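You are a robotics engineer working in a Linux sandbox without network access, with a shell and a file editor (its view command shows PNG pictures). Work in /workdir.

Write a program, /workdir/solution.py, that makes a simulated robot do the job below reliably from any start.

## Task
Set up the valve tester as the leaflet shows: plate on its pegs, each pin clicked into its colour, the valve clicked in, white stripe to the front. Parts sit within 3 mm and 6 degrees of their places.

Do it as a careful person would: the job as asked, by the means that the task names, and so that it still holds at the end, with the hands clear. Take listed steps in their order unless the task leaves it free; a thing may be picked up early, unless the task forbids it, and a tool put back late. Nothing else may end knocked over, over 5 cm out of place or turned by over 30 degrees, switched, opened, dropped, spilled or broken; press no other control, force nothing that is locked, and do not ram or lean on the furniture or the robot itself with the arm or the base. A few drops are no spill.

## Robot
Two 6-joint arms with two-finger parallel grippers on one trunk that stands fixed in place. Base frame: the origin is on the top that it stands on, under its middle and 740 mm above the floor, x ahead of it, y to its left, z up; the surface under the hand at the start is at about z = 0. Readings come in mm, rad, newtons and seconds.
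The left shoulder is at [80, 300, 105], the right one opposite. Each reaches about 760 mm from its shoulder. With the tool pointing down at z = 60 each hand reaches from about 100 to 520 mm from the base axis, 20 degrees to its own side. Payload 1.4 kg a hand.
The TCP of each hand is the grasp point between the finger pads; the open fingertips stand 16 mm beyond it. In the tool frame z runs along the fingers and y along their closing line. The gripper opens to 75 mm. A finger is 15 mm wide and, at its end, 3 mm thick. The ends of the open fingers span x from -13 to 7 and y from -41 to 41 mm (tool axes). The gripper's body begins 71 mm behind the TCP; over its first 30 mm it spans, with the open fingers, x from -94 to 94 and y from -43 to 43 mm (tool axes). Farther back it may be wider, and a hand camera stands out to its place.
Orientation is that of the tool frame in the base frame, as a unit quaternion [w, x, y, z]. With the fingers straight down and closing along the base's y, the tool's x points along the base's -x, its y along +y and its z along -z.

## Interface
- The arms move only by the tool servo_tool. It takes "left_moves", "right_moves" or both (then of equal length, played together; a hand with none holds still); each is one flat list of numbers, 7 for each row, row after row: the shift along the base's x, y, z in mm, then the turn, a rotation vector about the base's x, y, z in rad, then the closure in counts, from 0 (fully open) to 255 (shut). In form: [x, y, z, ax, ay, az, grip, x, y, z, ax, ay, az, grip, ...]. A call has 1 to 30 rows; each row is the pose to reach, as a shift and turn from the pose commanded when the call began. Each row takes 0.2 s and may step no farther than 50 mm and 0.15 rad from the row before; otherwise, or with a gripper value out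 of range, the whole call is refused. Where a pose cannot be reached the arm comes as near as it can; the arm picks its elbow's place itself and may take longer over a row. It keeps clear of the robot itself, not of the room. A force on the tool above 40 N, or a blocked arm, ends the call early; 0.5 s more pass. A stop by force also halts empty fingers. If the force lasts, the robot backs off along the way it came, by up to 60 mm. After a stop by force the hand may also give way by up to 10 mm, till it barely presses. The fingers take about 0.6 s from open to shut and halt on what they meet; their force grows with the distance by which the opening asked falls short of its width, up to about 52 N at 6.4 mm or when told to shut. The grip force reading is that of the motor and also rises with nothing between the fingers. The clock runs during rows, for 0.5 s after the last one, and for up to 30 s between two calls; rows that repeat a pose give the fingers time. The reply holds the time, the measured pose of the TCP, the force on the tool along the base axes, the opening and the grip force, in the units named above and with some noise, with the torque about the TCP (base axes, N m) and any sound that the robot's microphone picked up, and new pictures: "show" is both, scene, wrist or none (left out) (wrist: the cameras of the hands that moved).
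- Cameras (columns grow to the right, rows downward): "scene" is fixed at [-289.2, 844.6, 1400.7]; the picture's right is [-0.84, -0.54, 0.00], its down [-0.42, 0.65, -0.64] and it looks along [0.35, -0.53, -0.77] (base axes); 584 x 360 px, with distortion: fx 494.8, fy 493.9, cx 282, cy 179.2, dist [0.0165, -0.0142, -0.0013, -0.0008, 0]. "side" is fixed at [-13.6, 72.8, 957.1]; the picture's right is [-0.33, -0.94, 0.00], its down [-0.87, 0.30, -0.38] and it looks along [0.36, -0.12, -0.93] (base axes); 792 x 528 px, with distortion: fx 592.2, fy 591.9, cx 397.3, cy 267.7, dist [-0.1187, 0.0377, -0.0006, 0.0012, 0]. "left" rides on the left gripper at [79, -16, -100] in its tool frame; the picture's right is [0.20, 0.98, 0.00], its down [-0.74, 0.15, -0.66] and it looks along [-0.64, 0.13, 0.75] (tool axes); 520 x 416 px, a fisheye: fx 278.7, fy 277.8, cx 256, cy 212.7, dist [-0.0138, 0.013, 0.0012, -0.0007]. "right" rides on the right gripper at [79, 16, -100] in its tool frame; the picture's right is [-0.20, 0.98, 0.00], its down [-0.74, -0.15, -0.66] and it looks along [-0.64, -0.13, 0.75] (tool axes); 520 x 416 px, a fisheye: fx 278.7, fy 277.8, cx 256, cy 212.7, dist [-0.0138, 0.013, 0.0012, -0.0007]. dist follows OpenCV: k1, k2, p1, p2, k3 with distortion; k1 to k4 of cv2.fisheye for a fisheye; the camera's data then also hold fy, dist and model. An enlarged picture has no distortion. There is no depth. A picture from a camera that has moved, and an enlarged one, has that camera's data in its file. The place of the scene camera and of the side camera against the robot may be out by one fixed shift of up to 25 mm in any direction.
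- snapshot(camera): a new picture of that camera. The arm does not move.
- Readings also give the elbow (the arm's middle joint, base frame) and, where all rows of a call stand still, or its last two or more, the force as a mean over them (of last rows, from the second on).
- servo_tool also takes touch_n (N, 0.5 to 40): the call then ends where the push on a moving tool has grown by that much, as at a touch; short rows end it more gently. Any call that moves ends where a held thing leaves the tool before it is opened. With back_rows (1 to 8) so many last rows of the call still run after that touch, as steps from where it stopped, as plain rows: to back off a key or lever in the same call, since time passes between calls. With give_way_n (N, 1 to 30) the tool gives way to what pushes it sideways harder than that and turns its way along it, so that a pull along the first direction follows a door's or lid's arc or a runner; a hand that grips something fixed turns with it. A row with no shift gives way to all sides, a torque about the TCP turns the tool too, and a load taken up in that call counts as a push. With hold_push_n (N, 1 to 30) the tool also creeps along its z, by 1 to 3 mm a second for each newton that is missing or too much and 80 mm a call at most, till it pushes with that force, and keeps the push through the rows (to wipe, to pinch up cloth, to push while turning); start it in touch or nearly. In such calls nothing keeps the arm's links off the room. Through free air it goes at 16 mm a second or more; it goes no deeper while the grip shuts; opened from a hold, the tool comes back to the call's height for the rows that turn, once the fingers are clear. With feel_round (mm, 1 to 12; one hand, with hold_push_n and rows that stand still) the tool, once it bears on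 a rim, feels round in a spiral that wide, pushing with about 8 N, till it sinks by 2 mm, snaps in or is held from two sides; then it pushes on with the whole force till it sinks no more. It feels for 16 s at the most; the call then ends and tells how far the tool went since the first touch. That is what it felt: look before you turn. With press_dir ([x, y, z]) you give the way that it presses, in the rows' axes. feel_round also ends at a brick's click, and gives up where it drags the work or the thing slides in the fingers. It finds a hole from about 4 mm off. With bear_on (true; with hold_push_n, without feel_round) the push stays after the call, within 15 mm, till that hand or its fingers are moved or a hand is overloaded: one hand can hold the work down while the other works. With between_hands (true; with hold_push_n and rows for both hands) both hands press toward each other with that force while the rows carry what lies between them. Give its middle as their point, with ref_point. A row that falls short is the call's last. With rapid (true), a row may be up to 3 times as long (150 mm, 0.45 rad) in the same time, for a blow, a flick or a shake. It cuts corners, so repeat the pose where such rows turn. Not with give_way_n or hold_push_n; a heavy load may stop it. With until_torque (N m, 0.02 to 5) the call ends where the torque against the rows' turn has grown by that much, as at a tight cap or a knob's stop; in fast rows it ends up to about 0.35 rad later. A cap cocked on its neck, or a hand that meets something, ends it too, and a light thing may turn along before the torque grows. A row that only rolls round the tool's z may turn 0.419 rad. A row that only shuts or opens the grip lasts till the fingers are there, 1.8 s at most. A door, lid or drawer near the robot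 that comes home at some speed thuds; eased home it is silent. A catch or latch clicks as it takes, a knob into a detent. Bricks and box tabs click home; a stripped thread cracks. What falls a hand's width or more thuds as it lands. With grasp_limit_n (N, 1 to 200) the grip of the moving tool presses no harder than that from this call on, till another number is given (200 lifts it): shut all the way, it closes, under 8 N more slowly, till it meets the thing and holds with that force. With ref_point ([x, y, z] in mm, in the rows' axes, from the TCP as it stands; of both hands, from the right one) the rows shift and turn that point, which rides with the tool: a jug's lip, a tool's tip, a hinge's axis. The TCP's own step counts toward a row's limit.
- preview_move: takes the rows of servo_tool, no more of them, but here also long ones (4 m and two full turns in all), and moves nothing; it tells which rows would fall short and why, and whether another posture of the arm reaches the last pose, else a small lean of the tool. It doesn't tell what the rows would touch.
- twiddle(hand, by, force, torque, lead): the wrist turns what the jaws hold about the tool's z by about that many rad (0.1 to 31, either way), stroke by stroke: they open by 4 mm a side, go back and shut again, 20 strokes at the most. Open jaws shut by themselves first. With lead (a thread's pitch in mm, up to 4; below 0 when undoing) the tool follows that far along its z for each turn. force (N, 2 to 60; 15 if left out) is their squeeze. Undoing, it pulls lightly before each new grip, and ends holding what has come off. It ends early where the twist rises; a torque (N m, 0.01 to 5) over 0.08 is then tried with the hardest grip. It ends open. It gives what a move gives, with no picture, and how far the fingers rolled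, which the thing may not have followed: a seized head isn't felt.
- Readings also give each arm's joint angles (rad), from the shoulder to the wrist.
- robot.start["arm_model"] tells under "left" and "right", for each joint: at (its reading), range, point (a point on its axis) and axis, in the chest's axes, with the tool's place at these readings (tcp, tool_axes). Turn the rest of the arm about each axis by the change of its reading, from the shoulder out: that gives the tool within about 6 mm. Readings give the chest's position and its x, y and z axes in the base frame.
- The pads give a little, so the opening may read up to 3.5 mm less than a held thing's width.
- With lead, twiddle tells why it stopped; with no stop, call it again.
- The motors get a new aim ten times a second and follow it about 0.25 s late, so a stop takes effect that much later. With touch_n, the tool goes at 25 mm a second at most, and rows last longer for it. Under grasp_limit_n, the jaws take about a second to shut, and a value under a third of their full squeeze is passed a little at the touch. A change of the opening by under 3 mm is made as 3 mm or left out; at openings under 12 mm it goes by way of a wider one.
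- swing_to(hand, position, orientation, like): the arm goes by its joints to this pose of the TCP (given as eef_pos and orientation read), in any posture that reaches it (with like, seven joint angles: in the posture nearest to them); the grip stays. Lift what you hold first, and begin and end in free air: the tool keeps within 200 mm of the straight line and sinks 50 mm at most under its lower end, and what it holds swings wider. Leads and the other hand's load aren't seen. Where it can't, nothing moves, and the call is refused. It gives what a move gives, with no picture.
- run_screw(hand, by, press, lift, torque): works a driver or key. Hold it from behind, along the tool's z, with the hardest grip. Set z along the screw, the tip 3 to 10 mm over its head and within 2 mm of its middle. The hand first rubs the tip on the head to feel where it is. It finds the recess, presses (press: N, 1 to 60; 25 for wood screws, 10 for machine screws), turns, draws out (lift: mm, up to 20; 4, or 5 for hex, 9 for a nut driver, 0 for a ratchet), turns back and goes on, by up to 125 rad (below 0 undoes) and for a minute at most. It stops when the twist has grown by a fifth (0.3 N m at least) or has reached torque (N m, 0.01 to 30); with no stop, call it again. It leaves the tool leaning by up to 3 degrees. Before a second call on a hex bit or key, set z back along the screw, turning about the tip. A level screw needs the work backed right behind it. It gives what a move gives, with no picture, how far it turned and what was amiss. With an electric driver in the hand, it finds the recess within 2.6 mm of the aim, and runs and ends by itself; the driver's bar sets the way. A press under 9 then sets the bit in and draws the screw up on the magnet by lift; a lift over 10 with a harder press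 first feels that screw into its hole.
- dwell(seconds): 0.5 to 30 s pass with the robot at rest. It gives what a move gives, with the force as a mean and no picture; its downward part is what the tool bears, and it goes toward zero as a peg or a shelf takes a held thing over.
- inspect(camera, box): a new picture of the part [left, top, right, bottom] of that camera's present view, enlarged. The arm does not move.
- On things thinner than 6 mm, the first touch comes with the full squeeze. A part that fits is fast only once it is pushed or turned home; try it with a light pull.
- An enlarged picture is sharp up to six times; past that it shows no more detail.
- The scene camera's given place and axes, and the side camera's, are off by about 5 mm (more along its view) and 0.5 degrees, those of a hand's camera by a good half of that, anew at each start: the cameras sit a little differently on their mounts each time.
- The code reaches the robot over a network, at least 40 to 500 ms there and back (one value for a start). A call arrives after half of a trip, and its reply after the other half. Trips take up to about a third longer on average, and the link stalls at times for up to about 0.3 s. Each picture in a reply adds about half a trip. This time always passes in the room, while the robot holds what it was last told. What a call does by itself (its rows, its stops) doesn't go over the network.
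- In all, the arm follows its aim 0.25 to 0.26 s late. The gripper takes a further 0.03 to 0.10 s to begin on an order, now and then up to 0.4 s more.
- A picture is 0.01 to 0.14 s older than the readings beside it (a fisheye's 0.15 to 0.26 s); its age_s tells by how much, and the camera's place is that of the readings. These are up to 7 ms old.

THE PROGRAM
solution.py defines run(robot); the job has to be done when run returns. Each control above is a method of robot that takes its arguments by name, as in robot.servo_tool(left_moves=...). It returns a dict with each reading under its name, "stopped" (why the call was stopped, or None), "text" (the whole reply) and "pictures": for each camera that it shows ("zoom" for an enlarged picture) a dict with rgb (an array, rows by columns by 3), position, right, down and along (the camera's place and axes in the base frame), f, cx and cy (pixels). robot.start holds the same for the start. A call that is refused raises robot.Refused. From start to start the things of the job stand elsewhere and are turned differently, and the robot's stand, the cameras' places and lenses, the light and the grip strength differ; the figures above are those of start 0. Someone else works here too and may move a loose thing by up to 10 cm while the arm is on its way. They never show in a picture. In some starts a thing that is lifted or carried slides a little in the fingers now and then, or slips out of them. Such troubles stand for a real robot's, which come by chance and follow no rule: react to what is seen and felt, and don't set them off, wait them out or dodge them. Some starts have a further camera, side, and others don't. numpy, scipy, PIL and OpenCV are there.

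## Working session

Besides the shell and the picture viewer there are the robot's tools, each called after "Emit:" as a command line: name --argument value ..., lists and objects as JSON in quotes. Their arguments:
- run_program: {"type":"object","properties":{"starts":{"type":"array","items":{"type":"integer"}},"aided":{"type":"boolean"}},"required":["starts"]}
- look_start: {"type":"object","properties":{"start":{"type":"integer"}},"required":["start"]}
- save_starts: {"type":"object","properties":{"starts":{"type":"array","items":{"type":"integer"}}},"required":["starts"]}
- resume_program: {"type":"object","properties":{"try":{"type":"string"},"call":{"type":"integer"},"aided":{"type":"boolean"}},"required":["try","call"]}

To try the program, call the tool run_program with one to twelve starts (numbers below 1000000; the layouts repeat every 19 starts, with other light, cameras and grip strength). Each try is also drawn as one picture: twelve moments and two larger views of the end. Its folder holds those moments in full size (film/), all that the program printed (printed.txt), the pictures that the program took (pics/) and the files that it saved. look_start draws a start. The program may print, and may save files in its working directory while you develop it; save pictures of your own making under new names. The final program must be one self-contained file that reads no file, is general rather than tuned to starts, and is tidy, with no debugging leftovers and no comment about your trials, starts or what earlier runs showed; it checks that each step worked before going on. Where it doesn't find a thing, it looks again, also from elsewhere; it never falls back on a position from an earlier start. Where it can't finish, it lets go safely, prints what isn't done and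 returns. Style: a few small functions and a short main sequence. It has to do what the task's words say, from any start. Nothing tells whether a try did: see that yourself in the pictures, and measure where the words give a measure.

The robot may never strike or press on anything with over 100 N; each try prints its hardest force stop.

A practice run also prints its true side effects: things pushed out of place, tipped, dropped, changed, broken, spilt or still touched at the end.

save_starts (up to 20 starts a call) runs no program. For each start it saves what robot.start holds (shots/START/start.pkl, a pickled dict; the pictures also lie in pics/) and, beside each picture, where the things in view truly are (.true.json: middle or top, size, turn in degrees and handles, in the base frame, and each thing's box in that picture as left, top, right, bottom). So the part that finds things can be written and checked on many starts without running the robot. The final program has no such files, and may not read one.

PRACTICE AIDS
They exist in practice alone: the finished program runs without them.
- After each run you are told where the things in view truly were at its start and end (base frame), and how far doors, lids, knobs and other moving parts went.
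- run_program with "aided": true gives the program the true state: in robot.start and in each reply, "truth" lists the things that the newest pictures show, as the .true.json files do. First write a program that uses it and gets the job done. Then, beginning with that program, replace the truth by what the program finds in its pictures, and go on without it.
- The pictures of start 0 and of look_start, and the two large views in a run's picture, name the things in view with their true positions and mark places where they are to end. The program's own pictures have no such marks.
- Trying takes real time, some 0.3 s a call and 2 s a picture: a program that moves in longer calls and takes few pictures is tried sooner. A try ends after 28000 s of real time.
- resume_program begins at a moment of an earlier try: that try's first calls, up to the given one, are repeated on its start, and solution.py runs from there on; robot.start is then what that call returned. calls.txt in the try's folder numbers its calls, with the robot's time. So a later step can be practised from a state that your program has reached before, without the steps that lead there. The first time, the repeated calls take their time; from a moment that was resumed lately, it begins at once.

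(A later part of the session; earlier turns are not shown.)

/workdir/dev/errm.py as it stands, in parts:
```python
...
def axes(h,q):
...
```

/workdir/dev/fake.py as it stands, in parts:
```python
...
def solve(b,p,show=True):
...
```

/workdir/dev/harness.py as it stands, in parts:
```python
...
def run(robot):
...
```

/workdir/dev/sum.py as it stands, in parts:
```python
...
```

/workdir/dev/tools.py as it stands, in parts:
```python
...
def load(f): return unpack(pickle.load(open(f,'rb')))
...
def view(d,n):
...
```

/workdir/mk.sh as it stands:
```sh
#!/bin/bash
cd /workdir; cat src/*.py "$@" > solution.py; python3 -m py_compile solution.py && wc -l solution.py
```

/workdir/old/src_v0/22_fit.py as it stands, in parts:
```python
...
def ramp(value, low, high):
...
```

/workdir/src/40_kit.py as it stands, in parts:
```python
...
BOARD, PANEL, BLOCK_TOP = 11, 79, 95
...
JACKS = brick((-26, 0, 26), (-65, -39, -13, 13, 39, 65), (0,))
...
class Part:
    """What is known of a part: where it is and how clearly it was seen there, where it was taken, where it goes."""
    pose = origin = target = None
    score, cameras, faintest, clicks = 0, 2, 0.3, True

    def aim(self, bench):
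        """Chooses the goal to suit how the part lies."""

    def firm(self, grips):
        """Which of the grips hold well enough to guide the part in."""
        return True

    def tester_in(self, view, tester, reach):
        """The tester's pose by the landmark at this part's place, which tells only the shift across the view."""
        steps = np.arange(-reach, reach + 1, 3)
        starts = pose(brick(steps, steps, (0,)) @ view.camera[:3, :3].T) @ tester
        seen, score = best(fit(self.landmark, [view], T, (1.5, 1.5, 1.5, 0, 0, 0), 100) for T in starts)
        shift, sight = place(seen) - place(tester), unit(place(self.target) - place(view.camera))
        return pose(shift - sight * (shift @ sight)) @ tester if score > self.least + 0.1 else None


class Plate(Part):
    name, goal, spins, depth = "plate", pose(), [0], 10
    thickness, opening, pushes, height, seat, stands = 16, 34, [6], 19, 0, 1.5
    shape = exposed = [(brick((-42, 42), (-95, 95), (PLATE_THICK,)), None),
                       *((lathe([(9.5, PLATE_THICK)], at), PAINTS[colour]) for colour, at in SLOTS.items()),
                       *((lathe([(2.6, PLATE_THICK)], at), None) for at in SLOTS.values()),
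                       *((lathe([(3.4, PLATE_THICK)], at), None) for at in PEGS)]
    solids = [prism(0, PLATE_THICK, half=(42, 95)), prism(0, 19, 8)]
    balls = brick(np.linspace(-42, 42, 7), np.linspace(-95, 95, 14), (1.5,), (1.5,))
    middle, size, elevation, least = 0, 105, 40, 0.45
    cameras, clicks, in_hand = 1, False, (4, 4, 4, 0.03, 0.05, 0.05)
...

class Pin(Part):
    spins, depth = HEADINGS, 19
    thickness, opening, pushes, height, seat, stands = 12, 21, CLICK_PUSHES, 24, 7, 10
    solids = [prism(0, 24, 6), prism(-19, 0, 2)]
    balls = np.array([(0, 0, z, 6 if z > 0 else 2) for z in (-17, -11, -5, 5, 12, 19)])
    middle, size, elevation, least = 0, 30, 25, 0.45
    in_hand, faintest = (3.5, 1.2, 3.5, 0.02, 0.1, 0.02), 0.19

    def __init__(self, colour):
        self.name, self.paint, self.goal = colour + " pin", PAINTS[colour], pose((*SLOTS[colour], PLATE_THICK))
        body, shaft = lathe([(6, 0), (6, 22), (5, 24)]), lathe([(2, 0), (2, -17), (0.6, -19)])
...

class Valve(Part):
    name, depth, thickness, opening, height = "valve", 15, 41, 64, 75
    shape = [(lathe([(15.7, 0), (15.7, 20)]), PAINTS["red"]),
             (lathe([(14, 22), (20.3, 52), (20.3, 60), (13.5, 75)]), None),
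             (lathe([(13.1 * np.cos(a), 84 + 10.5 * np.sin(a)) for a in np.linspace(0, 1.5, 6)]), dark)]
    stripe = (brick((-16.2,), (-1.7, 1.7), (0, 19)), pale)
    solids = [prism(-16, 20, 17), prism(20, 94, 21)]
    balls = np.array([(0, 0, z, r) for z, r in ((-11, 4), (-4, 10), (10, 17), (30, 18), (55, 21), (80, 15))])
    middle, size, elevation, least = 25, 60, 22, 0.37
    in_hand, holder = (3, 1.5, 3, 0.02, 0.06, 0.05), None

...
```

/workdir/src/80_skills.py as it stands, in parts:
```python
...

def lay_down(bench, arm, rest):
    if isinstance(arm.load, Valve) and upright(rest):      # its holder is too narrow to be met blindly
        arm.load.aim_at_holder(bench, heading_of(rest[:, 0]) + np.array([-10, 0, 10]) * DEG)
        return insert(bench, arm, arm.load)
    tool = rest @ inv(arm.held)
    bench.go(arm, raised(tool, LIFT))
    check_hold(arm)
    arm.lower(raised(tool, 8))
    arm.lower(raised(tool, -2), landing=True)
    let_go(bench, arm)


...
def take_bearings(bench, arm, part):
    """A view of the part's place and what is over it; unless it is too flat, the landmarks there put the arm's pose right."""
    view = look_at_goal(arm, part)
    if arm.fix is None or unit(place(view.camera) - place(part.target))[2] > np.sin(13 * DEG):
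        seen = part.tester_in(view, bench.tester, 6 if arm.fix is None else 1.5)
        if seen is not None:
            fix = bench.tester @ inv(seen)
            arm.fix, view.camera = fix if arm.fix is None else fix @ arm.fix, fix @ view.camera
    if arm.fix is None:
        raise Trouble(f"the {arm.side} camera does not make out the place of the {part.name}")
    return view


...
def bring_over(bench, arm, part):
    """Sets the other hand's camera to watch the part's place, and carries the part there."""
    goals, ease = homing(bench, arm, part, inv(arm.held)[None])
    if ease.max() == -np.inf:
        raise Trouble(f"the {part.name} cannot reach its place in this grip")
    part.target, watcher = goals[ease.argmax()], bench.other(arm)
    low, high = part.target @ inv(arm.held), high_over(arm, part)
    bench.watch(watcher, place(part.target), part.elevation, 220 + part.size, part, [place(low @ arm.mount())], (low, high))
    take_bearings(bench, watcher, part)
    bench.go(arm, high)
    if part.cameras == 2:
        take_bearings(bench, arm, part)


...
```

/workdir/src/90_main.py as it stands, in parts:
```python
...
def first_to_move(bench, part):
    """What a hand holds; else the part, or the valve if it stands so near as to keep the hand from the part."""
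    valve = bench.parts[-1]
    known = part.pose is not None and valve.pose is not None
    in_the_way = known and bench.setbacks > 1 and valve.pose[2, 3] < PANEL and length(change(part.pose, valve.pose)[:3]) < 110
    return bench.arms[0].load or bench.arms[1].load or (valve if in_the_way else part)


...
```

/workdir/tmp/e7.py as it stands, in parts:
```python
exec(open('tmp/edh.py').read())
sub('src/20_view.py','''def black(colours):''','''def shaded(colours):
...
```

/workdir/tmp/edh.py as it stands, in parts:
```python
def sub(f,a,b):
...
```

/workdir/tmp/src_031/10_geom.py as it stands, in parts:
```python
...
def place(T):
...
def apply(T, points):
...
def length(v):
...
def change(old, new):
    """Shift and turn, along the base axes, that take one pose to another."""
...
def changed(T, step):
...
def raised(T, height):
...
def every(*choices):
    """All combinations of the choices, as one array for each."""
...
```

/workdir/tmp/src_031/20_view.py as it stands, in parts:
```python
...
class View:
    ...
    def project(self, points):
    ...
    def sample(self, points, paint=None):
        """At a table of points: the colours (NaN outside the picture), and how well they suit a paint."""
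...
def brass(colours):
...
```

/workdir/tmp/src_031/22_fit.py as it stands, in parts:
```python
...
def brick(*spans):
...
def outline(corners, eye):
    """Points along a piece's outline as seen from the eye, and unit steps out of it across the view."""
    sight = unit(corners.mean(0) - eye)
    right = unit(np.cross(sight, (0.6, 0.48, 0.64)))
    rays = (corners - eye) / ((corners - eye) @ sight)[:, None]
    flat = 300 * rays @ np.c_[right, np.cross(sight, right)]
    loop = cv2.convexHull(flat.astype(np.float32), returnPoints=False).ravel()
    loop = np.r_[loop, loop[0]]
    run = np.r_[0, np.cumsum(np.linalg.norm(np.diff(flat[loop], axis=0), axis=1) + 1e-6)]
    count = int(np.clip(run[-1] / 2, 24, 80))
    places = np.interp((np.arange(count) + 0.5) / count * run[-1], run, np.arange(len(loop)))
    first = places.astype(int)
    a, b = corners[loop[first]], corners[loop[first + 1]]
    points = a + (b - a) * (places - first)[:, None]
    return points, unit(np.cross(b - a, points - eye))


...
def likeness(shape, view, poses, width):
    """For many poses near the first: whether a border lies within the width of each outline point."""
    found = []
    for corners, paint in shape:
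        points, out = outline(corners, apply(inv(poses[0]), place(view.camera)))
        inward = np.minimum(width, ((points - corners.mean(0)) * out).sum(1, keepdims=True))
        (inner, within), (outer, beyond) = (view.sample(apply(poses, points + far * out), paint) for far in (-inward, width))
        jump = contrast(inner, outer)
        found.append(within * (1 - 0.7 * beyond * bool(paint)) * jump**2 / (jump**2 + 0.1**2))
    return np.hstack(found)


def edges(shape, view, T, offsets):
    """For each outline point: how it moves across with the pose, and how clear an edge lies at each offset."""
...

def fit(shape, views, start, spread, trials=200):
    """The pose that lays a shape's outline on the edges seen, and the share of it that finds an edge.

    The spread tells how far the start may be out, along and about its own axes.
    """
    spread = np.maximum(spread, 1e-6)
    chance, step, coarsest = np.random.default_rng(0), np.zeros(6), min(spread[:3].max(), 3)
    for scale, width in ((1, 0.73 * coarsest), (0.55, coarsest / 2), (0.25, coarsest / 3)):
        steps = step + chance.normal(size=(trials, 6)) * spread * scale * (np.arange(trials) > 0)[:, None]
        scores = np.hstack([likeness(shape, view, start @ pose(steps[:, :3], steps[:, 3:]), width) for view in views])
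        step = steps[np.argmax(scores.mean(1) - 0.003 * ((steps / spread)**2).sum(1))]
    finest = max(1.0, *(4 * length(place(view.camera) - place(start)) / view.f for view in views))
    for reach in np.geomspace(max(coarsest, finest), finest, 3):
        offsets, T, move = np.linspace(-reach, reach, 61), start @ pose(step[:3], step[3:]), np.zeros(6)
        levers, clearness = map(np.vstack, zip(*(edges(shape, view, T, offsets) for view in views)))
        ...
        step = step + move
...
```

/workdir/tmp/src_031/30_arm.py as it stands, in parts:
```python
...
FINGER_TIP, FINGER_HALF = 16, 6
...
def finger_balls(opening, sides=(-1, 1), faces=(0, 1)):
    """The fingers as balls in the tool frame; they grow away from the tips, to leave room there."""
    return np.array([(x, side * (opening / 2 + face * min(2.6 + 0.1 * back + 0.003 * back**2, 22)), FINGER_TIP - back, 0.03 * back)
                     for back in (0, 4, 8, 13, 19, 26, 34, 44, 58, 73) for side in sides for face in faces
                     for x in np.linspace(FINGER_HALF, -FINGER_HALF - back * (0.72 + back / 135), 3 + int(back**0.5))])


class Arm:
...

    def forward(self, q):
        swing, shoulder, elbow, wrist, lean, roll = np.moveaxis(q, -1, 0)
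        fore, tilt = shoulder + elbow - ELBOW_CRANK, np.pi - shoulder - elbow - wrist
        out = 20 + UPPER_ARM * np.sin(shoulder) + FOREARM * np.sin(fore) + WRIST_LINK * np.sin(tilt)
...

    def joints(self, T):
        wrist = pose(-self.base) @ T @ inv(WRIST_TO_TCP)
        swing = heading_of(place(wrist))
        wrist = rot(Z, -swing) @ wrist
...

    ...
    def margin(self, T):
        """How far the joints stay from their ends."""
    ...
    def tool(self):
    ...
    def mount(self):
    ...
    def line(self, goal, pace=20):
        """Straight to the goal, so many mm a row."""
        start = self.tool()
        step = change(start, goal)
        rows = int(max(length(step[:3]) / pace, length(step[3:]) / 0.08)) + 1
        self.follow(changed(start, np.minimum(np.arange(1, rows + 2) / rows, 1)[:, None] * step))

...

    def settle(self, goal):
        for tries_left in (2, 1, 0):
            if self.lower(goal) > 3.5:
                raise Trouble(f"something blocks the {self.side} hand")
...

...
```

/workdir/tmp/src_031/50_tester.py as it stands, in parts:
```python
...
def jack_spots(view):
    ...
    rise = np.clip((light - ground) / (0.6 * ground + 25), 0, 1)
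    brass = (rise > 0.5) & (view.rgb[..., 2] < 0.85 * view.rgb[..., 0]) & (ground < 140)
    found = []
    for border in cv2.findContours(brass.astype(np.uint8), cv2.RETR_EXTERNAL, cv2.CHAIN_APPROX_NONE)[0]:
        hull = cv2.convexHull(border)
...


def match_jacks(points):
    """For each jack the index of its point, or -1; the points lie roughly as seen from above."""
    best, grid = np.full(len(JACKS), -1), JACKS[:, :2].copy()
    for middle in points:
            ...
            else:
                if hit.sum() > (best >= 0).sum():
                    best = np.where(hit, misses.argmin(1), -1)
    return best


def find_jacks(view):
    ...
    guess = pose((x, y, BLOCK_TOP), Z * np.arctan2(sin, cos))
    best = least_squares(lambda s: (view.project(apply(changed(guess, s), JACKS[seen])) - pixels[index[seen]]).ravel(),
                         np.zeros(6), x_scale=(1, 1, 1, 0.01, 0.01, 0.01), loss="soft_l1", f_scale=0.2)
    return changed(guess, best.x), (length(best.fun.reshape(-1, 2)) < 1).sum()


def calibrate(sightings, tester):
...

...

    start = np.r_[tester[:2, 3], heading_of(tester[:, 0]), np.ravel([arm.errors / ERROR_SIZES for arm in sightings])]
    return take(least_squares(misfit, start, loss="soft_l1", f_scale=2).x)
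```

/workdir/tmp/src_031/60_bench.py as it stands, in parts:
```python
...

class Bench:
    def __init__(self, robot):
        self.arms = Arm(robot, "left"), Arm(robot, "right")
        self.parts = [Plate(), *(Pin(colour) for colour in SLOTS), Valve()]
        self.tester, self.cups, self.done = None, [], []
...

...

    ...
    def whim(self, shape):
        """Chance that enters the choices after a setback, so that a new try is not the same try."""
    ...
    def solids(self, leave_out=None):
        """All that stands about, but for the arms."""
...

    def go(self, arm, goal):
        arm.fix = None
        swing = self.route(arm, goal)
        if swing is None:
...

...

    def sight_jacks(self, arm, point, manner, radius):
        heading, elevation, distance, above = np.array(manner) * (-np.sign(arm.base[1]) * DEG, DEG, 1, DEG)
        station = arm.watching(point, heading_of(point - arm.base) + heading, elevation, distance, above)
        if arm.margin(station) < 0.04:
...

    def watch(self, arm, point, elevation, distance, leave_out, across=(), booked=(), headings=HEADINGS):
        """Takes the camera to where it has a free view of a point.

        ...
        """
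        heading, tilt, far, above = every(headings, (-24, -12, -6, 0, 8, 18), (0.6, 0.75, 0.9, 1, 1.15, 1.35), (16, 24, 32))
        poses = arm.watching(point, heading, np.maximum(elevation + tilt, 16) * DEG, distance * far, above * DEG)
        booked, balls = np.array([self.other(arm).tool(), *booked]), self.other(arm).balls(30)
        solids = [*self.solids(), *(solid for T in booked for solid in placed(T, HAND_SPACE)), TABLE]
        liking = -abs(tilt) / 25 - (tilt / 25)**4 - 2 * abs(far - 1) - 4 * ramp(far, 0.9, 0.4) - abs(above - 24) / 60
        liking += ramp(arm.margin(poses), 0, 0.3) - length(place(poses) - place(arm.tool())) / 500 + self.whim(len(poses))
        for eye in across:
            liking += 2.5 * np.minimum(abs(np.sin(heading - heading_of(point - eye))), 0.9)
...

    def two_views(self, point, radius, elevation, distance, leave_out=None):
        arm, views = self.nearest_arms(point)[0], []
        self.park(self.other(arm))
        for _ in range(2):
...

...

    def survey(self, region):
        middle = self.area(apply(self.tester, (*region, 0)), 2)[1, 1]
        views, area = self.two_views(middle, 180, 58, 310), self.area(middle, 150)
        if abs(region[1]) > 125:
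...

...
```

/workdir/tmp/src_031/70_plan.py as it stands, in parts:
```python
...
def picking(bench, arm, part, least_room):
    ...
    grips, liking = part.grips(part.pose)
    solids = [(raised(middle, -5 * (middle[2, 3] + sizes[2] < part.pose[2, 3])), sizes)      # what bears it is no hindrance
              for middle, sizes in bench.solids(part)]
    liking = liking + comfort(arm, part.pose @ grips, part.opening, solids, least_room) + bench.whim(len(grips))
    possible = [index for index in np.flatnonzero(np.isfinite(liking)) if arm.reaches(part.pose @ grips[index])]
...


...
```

```bash
cd /workdir && cp -r src tmp/src_033 && python3 - <<'E'
exec(open('tmp/edh.py').read())
F,T='src/22_fit.py','src/50_tester.py'
sub(F,'''    run = np.r_[0, np.cumsum(np.linalg.norm(np.diff(flat[loop], axis=0), axis=1) + 1e-6)]
    count = int(np.clip(run[-1] / 2, 24, 80))
    places = np.interp((np.arange(count) + 0.5) / count * run[-1], run, np.arange(len(loop)))
''','''    along = np.r_[0, np.cumsum(length(np.diff(flat[loop], axis=0)) + 1e-6)]
    count = int(np.clip(along[-1] / 2, 24, 80))
    places = np.interp((np.arange(count) + 0.5) / count * along[-1], along, np.arange(len(loop)))
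''')
sub(F,'''        (inner, within), (outer, beyond) = (view.sample(apply(poses, points + far * out), paint) for far in (-inward, width))
''','''        inner, within = view.sample(apply(poses, points - inward * out), paint)
        outer, beyond = view.sample(apply(poses, points + width * out), paint)
''')
s=open(F).read(); i=s.index('def fit(')
s=s[:i]+'''def rough_fit(shape, views, guess, spread, trials):
    """The step from a guess, out of many drawn by chance, that brings the outline nearest to the borders seen."""
    chance, step, coarsest = np.random.default_rng(0), np.zeros(6), min(spread[:3].max(), 3)
    for scale, width in ((1, 0.73 * coarsest), (0.55, coarsest / 2), (0.25, coarsest / 3)):
        steps = step + chance.normal(size=(trials, 6)) * spread * scale * (np.arange(trials) > 0)[:, None]
        scores = np.hstack([likeness(shape, view, guess @ pose(steps[:, :3], steps[:, 3:]), width) for view in views])
        step = steps[np.argmax(scores.mean(1) - 0.003 * ((steps / spread)**2).sum(1))]
    return step


def fit(shape, views, guess, spread, trials=200):
    """The pose that lays a shape's outline on the edges seen, and the share of it that finds an edge.

    The spread tells how far the guess may be out, along and about its own axes.
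    """
    spread = np.maximum(spread, 1e-6)
    step = rough_fit(shape, views, guess, spread, trials)
    finest = max(1.0, *(4 * length(place(view.camera) - place(guess)) / view.f for view in views))
    for reach in np.geomspace(max(min(spread[:3].max(), 3), finest), finest, 3):
        offsets, T, move = np.linspace(-reach, reach, 61), guess @ pose(step[:3], step[3:]), np.zeros(6)
        levers, clearness = map(np.vstack, zip(*(edges(shape, view, T, offsets) for view in views)))
        for width in reach * np.array([0.25, 0.2, 0.15, 0.12, 0.1, 0.1]):
            pull = clearness * np.exp(-0.5 * ((offsets - (levers @ move)[:, None]) / width)**2)
            targets, weights = pull @ offsets / (pull.sum(1) + 1e-9), pull.max(1) / (4 * width)**2
            move = np.linalg.solve(levers.T * weights @ levers + np.diag(spread**-2),
                                   levers.T * weights @ targets - step / spread**2)
        step = step + move
    close = abs(offsets - (levers @ move)[:, None]) < 0.2 + reach / 4
    return guess @ pose(step[:3], step[3:]), (clearness * close).max(1).mean()
'''
open(F,'w').write(s)
sub(A,'''    return np.array([(x, side * (opening / 2 + face * min(2.6 + 0.1 * back + 0.003 * back**2, 22)), FINGER_TIP - back, 0.03 * back)
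                     for back in (0, 4, 8, 13, 19, 26, 34, 44, 58, 73) for side in sides for face in faces
                     for x in np.linspace(FINGER_HALF, -FINGER_HALF - back * (0.72 + back / 135), 3 + int(back**0.5))])
''','''    balls = []
    for back, side, face in product((0, 4, 8, 13, 19, 26, 34, 44, 58, 73), sides, faces):
        y = side * (opening / 2 + face * min(2.6 + 0.1 * back + 0.003 * back**2, 22))
        across = np.linspace(FINGER_HALF, -FINGER_HALF - back * (0.72 + back / 135), 3 + int(back**0.5))
        balls += [(x, y, FINGER_TIP - back, 0.03 * back) for x in across]
    return np.array(balls)
''')
sub(A,'''    def forward(self, q):
''','''    def forward(self, q):
        """The tool pose that is read at these joint angles."""
''')
sub(A,'''    def joints(self, T):
''','''    def joints(self, T):
        """The joint angles at which this tool pose is read."""
''')
sub(A,'''    def settle(self, goal):
''','''    def settle(self, goal):
        """Comes down to a pose, again if need be, till the hand rests closely on it."""
''')
sub(A,'''        start = self.tool()
        step = change(start, goal)
''','''        here = self.tool()
        step = change(here, goal)
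''')
sub(A,'changed(start, np.minimum','changed(here, np.minimum')
sub(T,'    brass = (rise','    rings = (rise'); sub(T,'cv2.findContours(brass.','cv2.findContours(rings.')
sub(T,'    best, grid = np.full','    matches, grid = np.full')
sub(T,'''                if hit.sum() > (best >= 0).sum():
                    best = np.where(hit, misses.argmin(1), -1)
    return best
''','''                if hit.sum() > (matches >= 0).sum():
                    matches = np.where(hit, misses.argmin(1), -1)
    return matches
''')
sub(T,'''    best = least_squares(lambda s: (view.project(apply(changed(guess, s), JACKS[seen])) - pixels[index[seen]]).ravel(),
                         np.zeros(6), x_scale=(1, 1, 1, 0.01, 0.01, 0.01), loss="soft_l1", f_scale=0.2)
    return changed(guess, best.x), (length(best.fun.reshape(-1, 2)) < 1).sum()
''','''    found = least_squares(lambda s: (view.project(apply(changed(guess, s), JACKS[seen])) - pixels[index[seen]]).ravel(),
                          np.zeros(6), x_scale=(1, 1, 1, 0.01, 0.01, 0.01), loss="soft_l1", f_scale=0.2)
    return changed(guess, found.x), (length(found.fun.reshape(-1, 2)) < 1).sum()
''')
sub(T,'    start = np.r_[tester','    guess = np.r_[tester'); sub(T,'least_squares(misfit, start,','least_squares(misfit, guess,')
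sub(K,'''        starts = pose(brick(''','''        guesses = pose(brick('''); sub(K,'for T in starts)','for T in guesses)')
sub(K,'''    """What is known of a part: where it is and how clearly it was seen there, where it was taken, where it goes."""
    pose = origin = target = None
''','''    """A thing to be put on the tester. Its frame lies on the face that comes to rest there, z up.

    pose, score, origin, target: where it is, how clearly it was seen there, where it was taken, where it is going.
    goal, spins, depth: its place on the tester, the turns that it may have there, how far it goes into its holes.
    seat, pushes, stands: how proud it is set down, the forces that take it home, how proud it may be let go.
    shape, exposed, landmark: its looks, what shows of it between the fingers, the marks at its place.
    solids, balls: the room that it takes as a hindrance and as a load.
    middle, size, elevation: the height and the radius that a picture of it covers, and the angle to look from.
    least, faintest: the scores at which it counts as found, and as still there.
    thickness, opening, in_hand: its width in a grip, the fingers' opening for it, how far it may slide in them.
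    """
    pose = origin = target = None
''')
sub(K,'''class Plate(Part):
''','''class Plate(Part):
    """The punched plate, taken by its knob."""
''')
sub(K,'''class Pin(Part):
''','''class Pin(Part):
    """A coloured pin; it stands in a cup or lies about."""
''')
sub(K,'''class Valve(Part):
''','''class Valve(Part):
    """The valve, taken by its cap; the stripe is on its -x side."""
''')
sub(B,'''        heading, tilt, far, above = every(headings, (-24, -12, -6, 0, 8, 18), (0.6, 0.75, 0.9, 1, 1.15, 1.35), (16, 24, 32))
''','''        heading, tilt, far, above = every(headings, (-24, -12, -6, 0, 8, 18), (0.6, 0.75, 0.9, 1, 1.15, 1.35),
                                          (16, 24, 32))
''')
sub(B,'''        liking += ramp(arm.margin(poses), 0, 0.3) - length(place(poses) - place(arm.tool())) / 500 + self.whim(len(poses))
''','''        liking += ramp(arm.margin(poses), 0, 0.3) - length(place(poses) - place(arm.tool())) / 500 + self.whim(len(far))
''')
sub(P,'''    solids = [(raised(middle, -5 * (middle[2, 3] + sizes[2] < part.pose[2, 3])), sizes)      # what bears it is no hindrance
              for middle, sizes in bench.solids(part)]
''','''    solids = [(raised(middle, -5 * (middle[2, 3] + sizes[2] < part.pose[2, 3])), sizes)
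              for middle, sizes in bench.solids(part)]      # what bears the part is no hindrance
''')
sub(S,'''    """A view of the part's place and what is over it; unless it is too flat, the landmarks there put the arm's pose right."""''',
'''    """A view of the part's place and what is over it; unless it is too flat, the marks there put the arm right."""''')
sub(S,'''    bench.watch(watcher, place(part.target), part.elevation, 220 + part.size, part, [place(low @ arm.mount())], (low, high))
''','''    own_eye = place(low @ arm.mount())
    bench.watch(watcher, place(part.target), part.elevation, 220 + part.size, part, [own_eye], (low, high))
''')
sub(M,'''    known = part.pose is not None and valve.pose is not None
    in_the_way = known and bench.setbacks > 1 and valve.pose[2, 3] < PANEL and length(change(part.pose, valve.pose)[:3]) < 110
''','''    near = part.pose is not None and valve.pose is not None and length(place(part.pose) - place(valve.pose)) < 110
    in_the_way = near and isinstance(part, Pin) and valve.pose[2, 3] < PANEL and bench.setbacks > 1
''')
sub(M,'''keep the hand from the part."""''','''keep the hand from a pin."""''')
sub(B,'''class Bench:
    def __init__''','''class Bench:
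    """The two arms and all that is known to stand about them."""

    def __init__''')
sub(B,'''    def go(self, arm, goal):
''','''    def go(self, arm, goal):
        """Takes the hand to a pose, clear of all that is known."""
''')
sub(B,'''    def sight_jacks(self, arm, point, manner, radius):
''','''    def sight_jacks(self, arm, point, manner, radius):
        """A view of the jacks round a point and the tester's pose in it; both None if they do not show."""
''')
sub(B,'''    def two_views(self, point, radius, elevation, distance, leave_out=None):
''','''    def two_views(self, point, radius, elevation, distance, leave_out=None):
        """Two views of a point, from sides that cross, by the nearer hand's camera."""
''')
sub(B,'''    def survey(self, region):
''','''    def survey(self, region):
        """Looks over a region, given in the tester's frame, and notes what is there."""
''')
sub(S,'''def lay_down(bench, arm, rest):
''','''def lay_down(bench, arm, rest):
    """Puts the held part down in a pose of rest."""
''')
E
sed -n 1,40p src/60_bench.py >/dev/null; ./mk.sh; awk 'length>120{print FILENAME":"FNR": "length}' src/*.py; grep -n "start" src/*.py | grep -v robot.start; grep -n "_fitted\|def _caller" -A1 dev/harness.py | head
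```

```text
1423 solution.py
45:def _caller(n):
46-    f = _sys._getframe(n)
--
49:def _fitted(r, shape, views, start, spread, trials=0):
50-    caller = _caller(3)
--
74:_wrap(Arm, 'look', _looked); _wrap(_G, 'fit', _fitted); fit.__wrapped__ = _fit; _wrap(Bench, 'spot', _spotted); _wrap(_G, 'plan', _planned)
75-_wrap(_G, 'measure', lambda r, *a, **k: P('     off', r * D6))
```

```bash
cd /workdir && ./mk.sh dev/harness.py
```

```text
1534 solution.py
```

Emit:
run_program --starts '[246,247,248,249,250,251,252,253,254,255,256,257]'

```text
start 246: the program ran to its end; ended at 787 s after 569 calls; force stops 0; side effects: none; picture: runs/034_start246/film.png
truly, at the start (base frame, mm): punched test plate middle [307.0, 237.0, 21.0], turned -86.0 degrees; red pin middle [242.0, -255.0, 34.0], turned -90.0 degrees; blue pin middle [292.0, -280.0, 34.0], turned -90.0 degrees; black pin middle [242.0, -305.0, 34.0], turned -90.0 degrees; green pin middle [242.0, -205.0, 34.0], turned -90.0 degrees; yellow pin middle [282.0, -216.0, 17.0], turned 168.0 degrees; red based valve middle [372.0, -250.0, 67.0], turned -65.0 degrees; card valve tester middle [312.0, -25.0, 58.0], turned -90.0 degrees; blue job board middle [307.0, -25.0, 16.0], turned -90.0 degrees; valve tester leaflet middle [564.0, -22.0, 133.0], turned -91.0 degrees
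truly, at the end (base frame, mm): punched test plate middle [274.0, -25.0, 105.0], turned -90.0 degrees; red pin middle [300.0, 40.0, 101.0], turned -91.0 degrees; blue pin middle [248.0, 14.0, 101.0], turned -91.0 degrees; black pin middle [248.0, -38.0, 101.0], turned -90.0 degrees; green pin middle [300.0, -64.0, 101.0], turned -92.0 degrees; yellow pin middle [248.0, -90.0, 101.0], turned 159.0 degrees; red based valve middle [362.0, -103.0, 135.0], turned -90.0 degrees; card valve tester middle [312.0, -25.0, 58.0], turned -90.0 degrees; blue job board middle [307.0, -25.0, 16.0], turned -90.0 degrees; valve tester leaflet middle [564.0, -22.0, 133.0], turned -91.0 degrees

start 247: the program ran to its end; ended at 1082 s after 634 calls; force stops 0; side effects: none; picture: runs/034_start247/film.png
truly, at the start (base frame, mm): punched test plate middle [353.0, 255.0, 21.0], turned -70.0 degrees; red pin middle [283.0, -239.0, 17.0], turned 102.0 degrees; blue pin middle [342.0, -280.0, 34.0], turned -90.0 degrees; black pin middle [292.0, -305.0, 34.0], turned -90.0 degrees; green pin middle [278.0, -204.0, 17.0], turned 35.0 degrees; yellow pin middle [342.0, -230.0, 34.0], turned -90.0 degrees; red based valve middle [422.0, -250.0, 67.0], turned -65.0 degrees; card valve tester middle [362.0, -25.0, 58.0], turned -90.0 degrees; blue job board middle [357.0, -25.0, 16.0], turned -90.0 degrees; valve tester leaflet middle [619.0, 1.0, 133.0], turned -92.0 degrees
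truly, at the end (base frame, mm): punched test plate middle [324.0, -25.0, 105.0], turned -90.0 degrees; red pin middle [350.0, 40.0, 101.0], turned 79.0 degrees; blue pin middle [298.0, 14.0, 101.0], turned -75.0 degrees; black pin middle [298.0, -38.0, 101.0], turned -90.0 degrees; green pin middle [350.0, -64.0, 101.0], turned -144.0 degrees; yellow pin middle [298.0, -90.0, 101.0], turned -89.0 degrees; red based valve middle [412.0, -103.0, 135.0], turned -89.0 degrees; card valve tester middle [362.0, -25.0, 58.0], turned -90.0 degrees; blue job board middle [357.0, -25.0, 16.0], turned -90.0 degrees

start 248: the program ran to its end; ended at 1236 s after 869 calls; force stops 0; side effects: none; picture: runs/034_start248/film.png
truly, at the start (base frame, mm): punched test plate middle [346.0, 301.0, 21.0], turned 148.0 degrees; red pin middle [292.0, -205.0, 34.0], turned -90.0 degrees; blue pin middle [325.0, -223.0, 17.0], turned 4.0 degrees; black pin middle [292.0, -255.0, 34.0], turned -90.0 degrees; green pin middle [283.0, -134.0, 17.0], turned -2.0 degrees; yellow pin middle [321.0, -179.0, 17.0], turned -95.0 degrees; red based valve middle [422.0, -200.0, 67.0], turned -65.0 degrees; card valve tester middle [362.0, 25.0, 58.0], turned -90.0 degrees; blue job board middle [357.0, 25.0, 16.0], turned -90.0 degrees; valve tester leaflet middle [627.0, 41.0, 133.0], turned -90.0 degrees
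truly, at the end (base frame, mm): punched test plate middle [325.0, 25.0, 105.0], turned -90.0 degrees; red pin middle [350.0, 90.0, 101.0], turned -46.0 degrees; blue pin middle [298.0, 64.0, 101.0], turned -160.0 degrees; black pin middle [298.0, 12.0, 101.0], turned -150.0 degrees; green pin middle [350.0, -14.0, 101.0], turned 145.0 degrees; yellow pin middle [298.0, -40.0, 101.0], turned -145.0 degrees; red based valve middle [412.0, -53.0, 135.0], turned -90.0 degrees; card valve tester middle [362.0, 25.0, 58.0], turned -90.0 degrees; blue job board middle [357.0, 25.0, 16.0], turned -90.0 degrees; valve tester leaflet middle [627.0, 41.0, 133.0], turned -90.0 degrees
Setback: the yellow pin is not where it was.

start 249: the simulator could not run this start; take another

start 250: the program ran to its end; ended at 946 s after 548 calls; force stops 0; side effects: none; picture: runs/034_start250/film.png
truly, at the start (base frame, mm): punched test plate middle [357.0, 287.0, 21.0], turned -86.0 degrees; red pin middle [292.0, -205.0, 34.0], turned -90.0 degrees; blue pin middle [342.0, -230.0, 34.0], turned -90.0 degrees; black pin middle [295.0, -275.0, 17.0], turned 40.0 degrees; green pin middle [292.0, -155.0, 34.0], turned -90.0 degrees; yellow pin middle [342.0, -180.0, 34.0], turned -90.0 degrees; red based valve middle [422.0, -200.0, 67.0], turned -65.0 degrees; card valve tester middle [362.0, 25.0, 58.0], turned -90.0 degrees; blue job board middle [357.0, 25.0, 16.0], turned -90.0 degrees; valve tester leaflet middle [618.0, -2.0, 133.0], turned -91.0 degrees
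truly, at the end (base frame, mm): punched test plate middle [324.0, 25.0, 105.0], turned -90.0 degrees; red pin middle [350.0, 90.0, 101.0], turned -76.0 degrees; blue pin middle [298.0, 64.0, 101.0], turned -60.0 degrees; black pin middle [298.0, 12.0, 101.0], turned -171.0 degrees; green pin middle [350.0, -14.0, 101.0], turned -90.0 degrees; yellow pin middle [298.0, -40.0, 101.0], turned -91.0 degrees; red based valve middle [412.0, -53.0, 135.0], turned -90.0 degrees; card valve tester middle [362.0, 25.0, 58.0], turned -90.0 degrees; blue job board middle [357.0, 25.0, 16.0], turned -90.0 degrees
Setback: the plate is not where it was.

start 251: the program ran to its end; ended at 763 s after 517 calls; force stops 0; side effects: none; picture: runs/034_start251/film.png
truly, at the start (base frame, mm): punched test plate middle [349.0, 298.0, 21.0], turned 18.0 degrees; red pin middle [292.0, -205.0, 34.0], turned -90.0 degrees; blue pin middle [342.0, -230.0, 34.0], turned -90.0 degrees; black pin middle [292.0, -255.0, 34.0], turned -90.0 degrees; green pin middle [274.0, -175.0, 17.0], turned 38.0 degrees; yellow pin middle [342.0, -180.0, 34.0], turned -90.0 degrees; red based valve middle [422.0, -200.0, 67.0], turned -65.0 degrees; card valve tester middle [362.0, 25.0, 58.0], turned -90.0 degrees; blue job board middle [357.0, 25.0, 16.0], turned -90.0 degrees; valve tester leaflet middle [612.0, 24.0, 133.0], turned -90.0 degrees
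truly, at the end (base frame, mm): punched test plate middle [324.0, 26.0, 105.0], turned -90.0 degrees; red pin middle [350.0, 90.0, 101.0], turned -73.0 degrees; blue pin middle [298.0, 64.0, 101.0], turned -59.0 degrees; black pin middle [298.0, 12.0, 101.0], turned -88.0 degrees; green pin middle [350.0, -14.0, 101.0], turned -106.0 degrees; yellow pin middle [298.0, -40.0, 101.0], turned -88.0 degrees; red based valve middle [412.0, -53.0, 135.0], turned -90.0 degrees; card valve tester middle [362.0, 25.0, 58.0], turned -90.0 degrees; blue job board middle [357.0, 25.0, 16.0], turned -90.0 degrees; valve tester leaflet middle [612.0, 24.0, 133.0], turned -90.0 degrees

start 252: the program ran to its end; ended at 651 s after 470 calls; force stops 0; side effects: none; picture: runs/034_start252/film.png
truly, at the start (base frame, mm): punched test plate middle [305.0, 271.0, 21.0], turned -162.0 degrees; red pin middle [242.0, -205.0, 34.0], turned -90.0 degrees; blue pin middle [292.0, -230.0, 34.0], turned -90.0 degrees; black pin middle [242.0, -255.0, 34.0], turned -90.0 degrees; green pin middle [242.0, -155.0, 34.0], turned -90.0 degrees; yellow pin middle [292.0, -180.0, 34.0], turned -90.0 degrees; red based valve middle [372.0, -200.0, 67.0], turned -65.0 degrees; card valve tester middle [312.0, 25.0, 58.0], turned -90.0 degrees; blue job board middle [307.0, 25.0, 16.0], turned -90.0 degrees; valve tester leaflet middle [564.0, 32.0, 133.0], turned -88.0 degrees
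truly, at the end (base frame, mm): punched test plate middle [274.0, 25.0, 105.0], turned -90.0 degrees; red pin middle [300.0, 90.0, 101.0], turned -30.0 degrees; blue pin middle [248.0, 64.0, 101.0], turned -61.0 degrees; black pin middle [248.0, 12.0, 101.0], turned -120.0 degrees; green pin middle [300.0, -14.0, 101.0], turned -76.0 degrees; yellow pin middle [248.0, -40.0, 101.0], turned -76.0 degrees; red based valve middle [362.0, -53.0, 135.0], turned -89.0 degrees; card valve tester middle [312.0, 25.0, 58.0], turned -90.0 degrees; blue job board middle [307.0, 25.0, 16.0], turned -90.0 degrees; valve tester leaflet middle [564.0, 32.0, 133.0], turned -88.0 degrees

start 253: the program ran to its end; ended at 823 s after 518 calls; force stops 0; side effects: none; picture: runs/034_start253/film.png
truly, at the start (base frame, mm): punched test plate middle [357.0, 287.0, 21.0], turned -86.0 degrees; red pin middle [292.0, -205.0, 34.0], turned -90.0 degrees; blue pin middle [339.0, -251.0, 17.0], turned 6.0 degrees; black pin middle [292.0, -255.0, 34.0], turned -90.0 degrees; green pin middle [292.0, -155.0, 34.0], turned -90.0 degrees; yellow pin middle [342.0, -180.0, 34.0], turned -90.0 degrees; red based valve middle [422.0, -200.0, 67.0], turned -65.0 degrees; card valve tester middle [362.0, 25.0, 58.0], turned -90.0 degrees; blue job board middle [357.0, 25.0, 16.0], turned -90.0 degrees; valve tester leaflet middle [623.0, 28.0, 133.0], turned -91.0 degrees
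truly, at the end (base frame, mm): punched test plate middle [324.0, 25.0, 105.0], turned -90.0 degrees; red pin middle [350.0, 90.0, 101.0], turned -75.0 degrees; blue pin middle [298.0, 64.0, 101.0], turned -72.0 degrees; black pin middle [298.0, 12.0, 101.0], turned -74.0 degrees; green pin middle [350.0, -14.0, 101.0], turned -74.0 degrees; yellow pin middle [298.0, -40.0, 101.0], turned -74.0 degrees; red based valve middle [412.0, -53.0, 135.0], turned -91.0 degrees; card valve tester middle [362.0, 25.0, 58.0], turned -90.0 degrees; blue job board middle [357.0, 25.0, 16.0], turned -90.0 degrees; valve tester leaflet middle [623.0, 28.0, 133.0], turned -91.0 degrees

start 254: the program ran to its end; ended at 859 s after 607 calls; force stops 0; side effects: none; picture: runs/034_start254/film.png
truly, at the start (base frame, mm): punched test plate middle [307.0, 287.0, 21.0], turned -86.0 degrees; red pin middle [242.0, -205.0, 34.0], turned -90.0 degrees; blue pin middle [292.0, -230.0, 34.0], turned -90.0 degrees; black pin middle [242.0, -255.0, 34.0], turned -90.0 degrees; green pin middle [242.0, -155.0, 34.0], turned -90.0 degrees; yellow pin middle [278.0, -187.0, 17.0], turned -35.0 degrees; red based valve middle [372.0, -200.0, 67.0], turned -65.0 degrees; card valve tester middle [312.0, 25.0, 58.0], turned -90.0 degrees; valve tester leaflet middle [575.0, 49.0, 133.0], turned -89.0 degrees; blue job board middle [307.0, 25.0, 16.0], turned -90.0 degrees
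truly, at the end (base frame, mm): punched test plate middle [274.0, 25.0, 105.0], turned -90.0 degrees; red pin middle [300.0, 90.0, 101.0], turned -43.0 degrees; blue pin middle [248.0, 64.0, 101.0], turned -43.0 degrees; black pin middle [248.0, 12.0, 101.0], turned -119.0 degrees; green pin middle [300.0, -14.0, 101.0], turned -73.0 degrees; yellow pin middle [248.0, -40.0, 101.0], turned -139.0 degrees; red based valve middle [362.0, -53.0, 135.0], turned -90.0 degrees; card valve tester middle [312.0, 25.0, 58.0], turned -90.0 degrees; blue job board middle [307.0, 25.0, 16.0], turned -90.0 degrees; valve tester leaflet middle [575.0, 49.0, 133.0], turned -89.0 degrees

start 255: the program ran to its end; ended at 646 s after 446 calls; force stops 0; side effects: none; picture: runs/034_start255/film.png
truly, at the start (base frame, mm): punched test plate middle [357.0, 237.0, 21.0], turned -86.0 degrees; red pin middle [292.0, -255.0, 34.0], turned -90.0 degrees; blue pin middle [342.0, -280.0, 34.0], turned -90.0 degrees; black pin middle [292.0, -305.0, 34.0], turned -90.0 degrees; green pin middle [292.0, -205.0, 34.0], turned -90.0 degrees; yellow pin middle [342.0, -230.0, 34.0], turned -90.0 degrees; red based valve middle [422.0, -250.0, 67.0], turned -65.0 degrees; card valve tester middle [362.0, -25.0, 58.0], turned -90.0 degrees; blue job board middle [357.0, -25.0, 16.0], turned -90.0 degrees; valve tester leaflet middle [610.0, -25.0, 133.0], turned -90.0 degrees
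truly, at the end (base frame, mm): punched test plate middle [324.0, -25.0, 105.0], turned -90.0 degrees; red pin middle [350.0, 40.0, 101.0], turned -91.0 degrees; blue pin middle [298.0, 14.0, 101.0], turned -76.0 degrees; black pin middle [298.0, -38.0, 101.0], turned -91.0 degrees; green pin middle [350.0, -64.0, 101.0], turned -91.0 degrees; yellow pin middle [298.0, -90.0, 101.0], turned -91.0 degrees; red based valve middle [412.0, -103.0, 135.0], turned -90.0 degrees; card valve tester middle [362.0, -25.0, 58.0], turned -90.0 degrees; blue job board middle [357.0, -25.0, 16.0], turned -90.0 degrees; valve tester leaflet middle [610.0, -25.0, 133.0], turned -90.0 degrees

start 256: the program ran to its end; ended at 891 s after 573 calls; force stops 0; side effects: none; picture: runs/034_start256/film.png
truly, at the start (base frame, mm): punched test plate middle [307.0, 187.0, 21.0], turned -86.0 degrees; red pin middle [242.0, -305.0, 34.0], turned -90.0 degrees; blue pin middle [292.0, -330.0, 34.0], turned -90.0 degrees; black pin middle [242.0, -355.0, 34.0], turned -90.0 degrees; green pin middle [257.0, -241.0, 17.0], turned 69.0 degrees; yellow pin middle [292.0, -280.0, 34.0], turned -90.0 degrees; red based valve middle [372.0, -300.0, 67.0], turned -65.0 degrees; card valve tester middle [312.0, -75.0, 58.0], turned -90.0 degrees; blue job board middle [307.0, -75.0, 16.0], turned -90.0 degrees; valve tester leaflet middle [560.0, -75.0, 133.0], turned -90.0 degrees
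truly, at the end (base frame, mm): punched test plate middle [275.0, -75.0, 105.0], turned -90.0 degrees; red pin middle [300.0, -10.0, 101.0], turned -90.0 degrees; blue pin middle [248.0, -36.0, 101.0], turned -90.0 degrees; black pin middle [248.0, -88.0, 101.0], turned -90.0 degrees; green pin middle [300.0, -114.0, 101.0], turned 122.0 degrees; yellow pin middle [248.0, -140.0, 101.0], turned -89.0 degrees; red based valve middle [362.0, -153.0, 135.0], turned -90.0 degrees; card valve tester middle [312.0, -75.0, 58.0], turned -90.0 degrees; blue job board middle [307.0, -75.0, 16.0], turned -90.0 degrees; valve tester leaflet middle [560.0, -75.0, 133.0], turned -90.0 degrees

start 257: the program ran to its end; ended at 997 s after 662 calls; force stops 0; side effects: none; picture: runs/034_start257/film.png
truly, at the start (base frame, mm): punched test plate middle [307.0, 237.0, 21.0], turned -86.0 degrees; red pin middle [257.0, -243.0, 17.0], turned 128.0 degrees; blue pin middle [276.0, -284.0, 17.0], turned -32.0 degrees; black pin middle [242.0, -305.0, 34.0], turned -90.0 degrees; green pin middle [242.0, -205.0, 34.0], turned -90.0 degrees; yellow pin middle [292.0, -230.0, 34.0], turned -90.0 degrees; red based valve middle [372.0, -250.0, 67.0], turned -65.0 degrees; card valve tester middle [312.0, -25.0, 58.0], turned -90.0 degrees; blue job board middle [307.0, -25.0, 16.0], turned -90.0 degrees; valve tester leaflet middle [563.0, -28.0, 133.0], turned -91.0 degrees
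truly, at the end (base frame, mm): punched test plate middle [274.0, -25.0, 105.0], turned -90.0 degrees; red pin middle [300.0, 40.0, 101.0], turned -169.0 degrees; blue pin middle [248.0, 14.0, 101.0], turned -168.0 degrees; black pin middle [248.0, -38.0, 101.0], turned -89.0 degrees; green pin middle [300.0, -64.0, 101.0], turned -90.0 degrees; yellow pin middle [248.0, -90.0, 101.0], turned -74.0 degrees; red based valve middle [362.0, -103.0, 135.0], turned -90.0 degrees; card valve tester middle [312.0, -25.0, 58.0], turned -90.0 degrees; blue job board middle [307.0, -25.0, 16.0], turned -90.0 degrees; valve tester leaflet middle [563.0, -28.0, 133.0], turned -91.0 degrees
```

```bash
cd /workdir; python3 dev/sum.py 034; python3 dev/sum.py 031; ls runs/034_start249 2>/dev/null | head; df -h /workdir | tail -1
```

```text
246(L18): |pla ok |blu ok |red ok |yel lay nh ok |gre ok |bla ok |val ok [569 787s] pics 123 cpu 136
247(L0): |pla ok |blu ok |red lay nh ok |yel ok |gre lay nh ok |bla ok |val ok [634 1082s] pics 145 cpu 162
248(L1): |pla ok |blu lay nh ok |red ok |yel !349:yellow pin is not where it was lay nh ok |gre lay nh ok |bla ok |val ok [869 1236s] pics 177 cpu 192
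250(L3): |pla !56:plate is not where it was ok |blu ok |red b ok |yel ok |gre ok |bla lay nh ok |val ok [548 946s] pics 129 cpu 148
251(L4): |pla ok |blu ok |red b ok |yel ok |gre nh ok |bla ok |val ok [517 763s] pics 123 cpu 127
252(L5): |pla ok |blu ok |red b ok |yel ok |gre ok |bla ok |val ok [470 651s] pics 107 cpu 118
253(L6): |pla ok |blu lay nh ok |red b ok |yel ok |gre ok |bla ok |val ok [518 823s] pics 128 cpu 136
254(L7): |pla ok |blu ok |red ok |yel lay nh ok |gre ok |bla ok |val ok [607 859s] pics 129 cpu 139
255(L8): |pla ok |blu ok |red ok |yel ok |gre ok |bla ok |val ok [446 646s] pics 103 cpu 118
256(L9): |pla ok |blu ok |red ok |yel ok |gre lay nh ok |bla ok |val ok [573 891s] pics 129 cpu 144
257(L10): |pla ok |blu lay nh ok |red lay b nh ok |yel ok |gre ok |bla ok |val ok [662 997s] pics 145 cpu 170
222(L13): |pla ok |blu ok |red ok |yel ok |gre ok |bla lay nh ok |val ok [561 1050s] pics 133 cpu 126
223(L14): |pla ok |blu ok |red ok |yel ok |gre lay nh ok |bla lay nh ok |val ok [681 976s] pics 149 cpu 156
224(L15): |pla !56:plate is not where it was ok |blu ok |red ok |yel lay nh ok |gre ok |bla ok |val ok [552 947s] pics 129 cpu 137
225(L16): |pla ok |blu ok |red ok |yel !226:yellow pin is not between fingers lay b nh ok |gre ok |bla nh ok |val ok [597 1010s] pics 138 cpu 149
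226(L17): |pla ok |blu lay !139:left camera has nowhere to look from !143:left camera has nowhere to look from nh ok |red ok |yel ok |gre lay nh ok |bla ok |val ok [660 1172s] pics 149 cpu 168
227(L18): |pla ok |blu ok |red ok |yel !265:yellow pin is not between fingers !281:left arm falls short !288:no grip reaches yellow pin !308:yellow pin is not between fingers !317:no grip reaches yellow pin !324:no grip reaches yellow pin !330:no grip reaches yellow pin !337:no grip reaches yellow pin GAVE UP |gre ok |bla ok |val ok [535 1004s] pics 116 cpu 201
228(L0): |pla ok |blu ok |red lay nh ok |yel ok |gre lay nh ok |bla ok |val ok [625 970s] pics 143 cpu 153
229(L1): |pla ok |blu lay nh ok |red ok |yel lay nh ok |gre lay b nh ok |bla ok |val ok [926 1183s] pics 178 cpu 195
230(L2): |pla ok |blu lay nh ok |red ok |yel ok |gre !361:green pin is not where it was nh ok |bla nh ok |val ok [672 1346s] pics 160 cpu 180
231(L3): |pla ok |blu ok |red ok |yel ok |gre ok |bla lay nh ok |val ok [549 991s] pics 135 cpu 132
232(L4): |pla ok |blu ok |red b ok |yel ok |gre b b nh ok |bla ok |val ok [524 749s] pics 129 cpu 117
233(L5): |pla ok |blu ok |red ok |yel ok |gre ok |bla nh <472:'pop'> ok |val ok [579 882s] pics 133 cpu 127
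/dev/vda        252G   15G   67G  19% /
```

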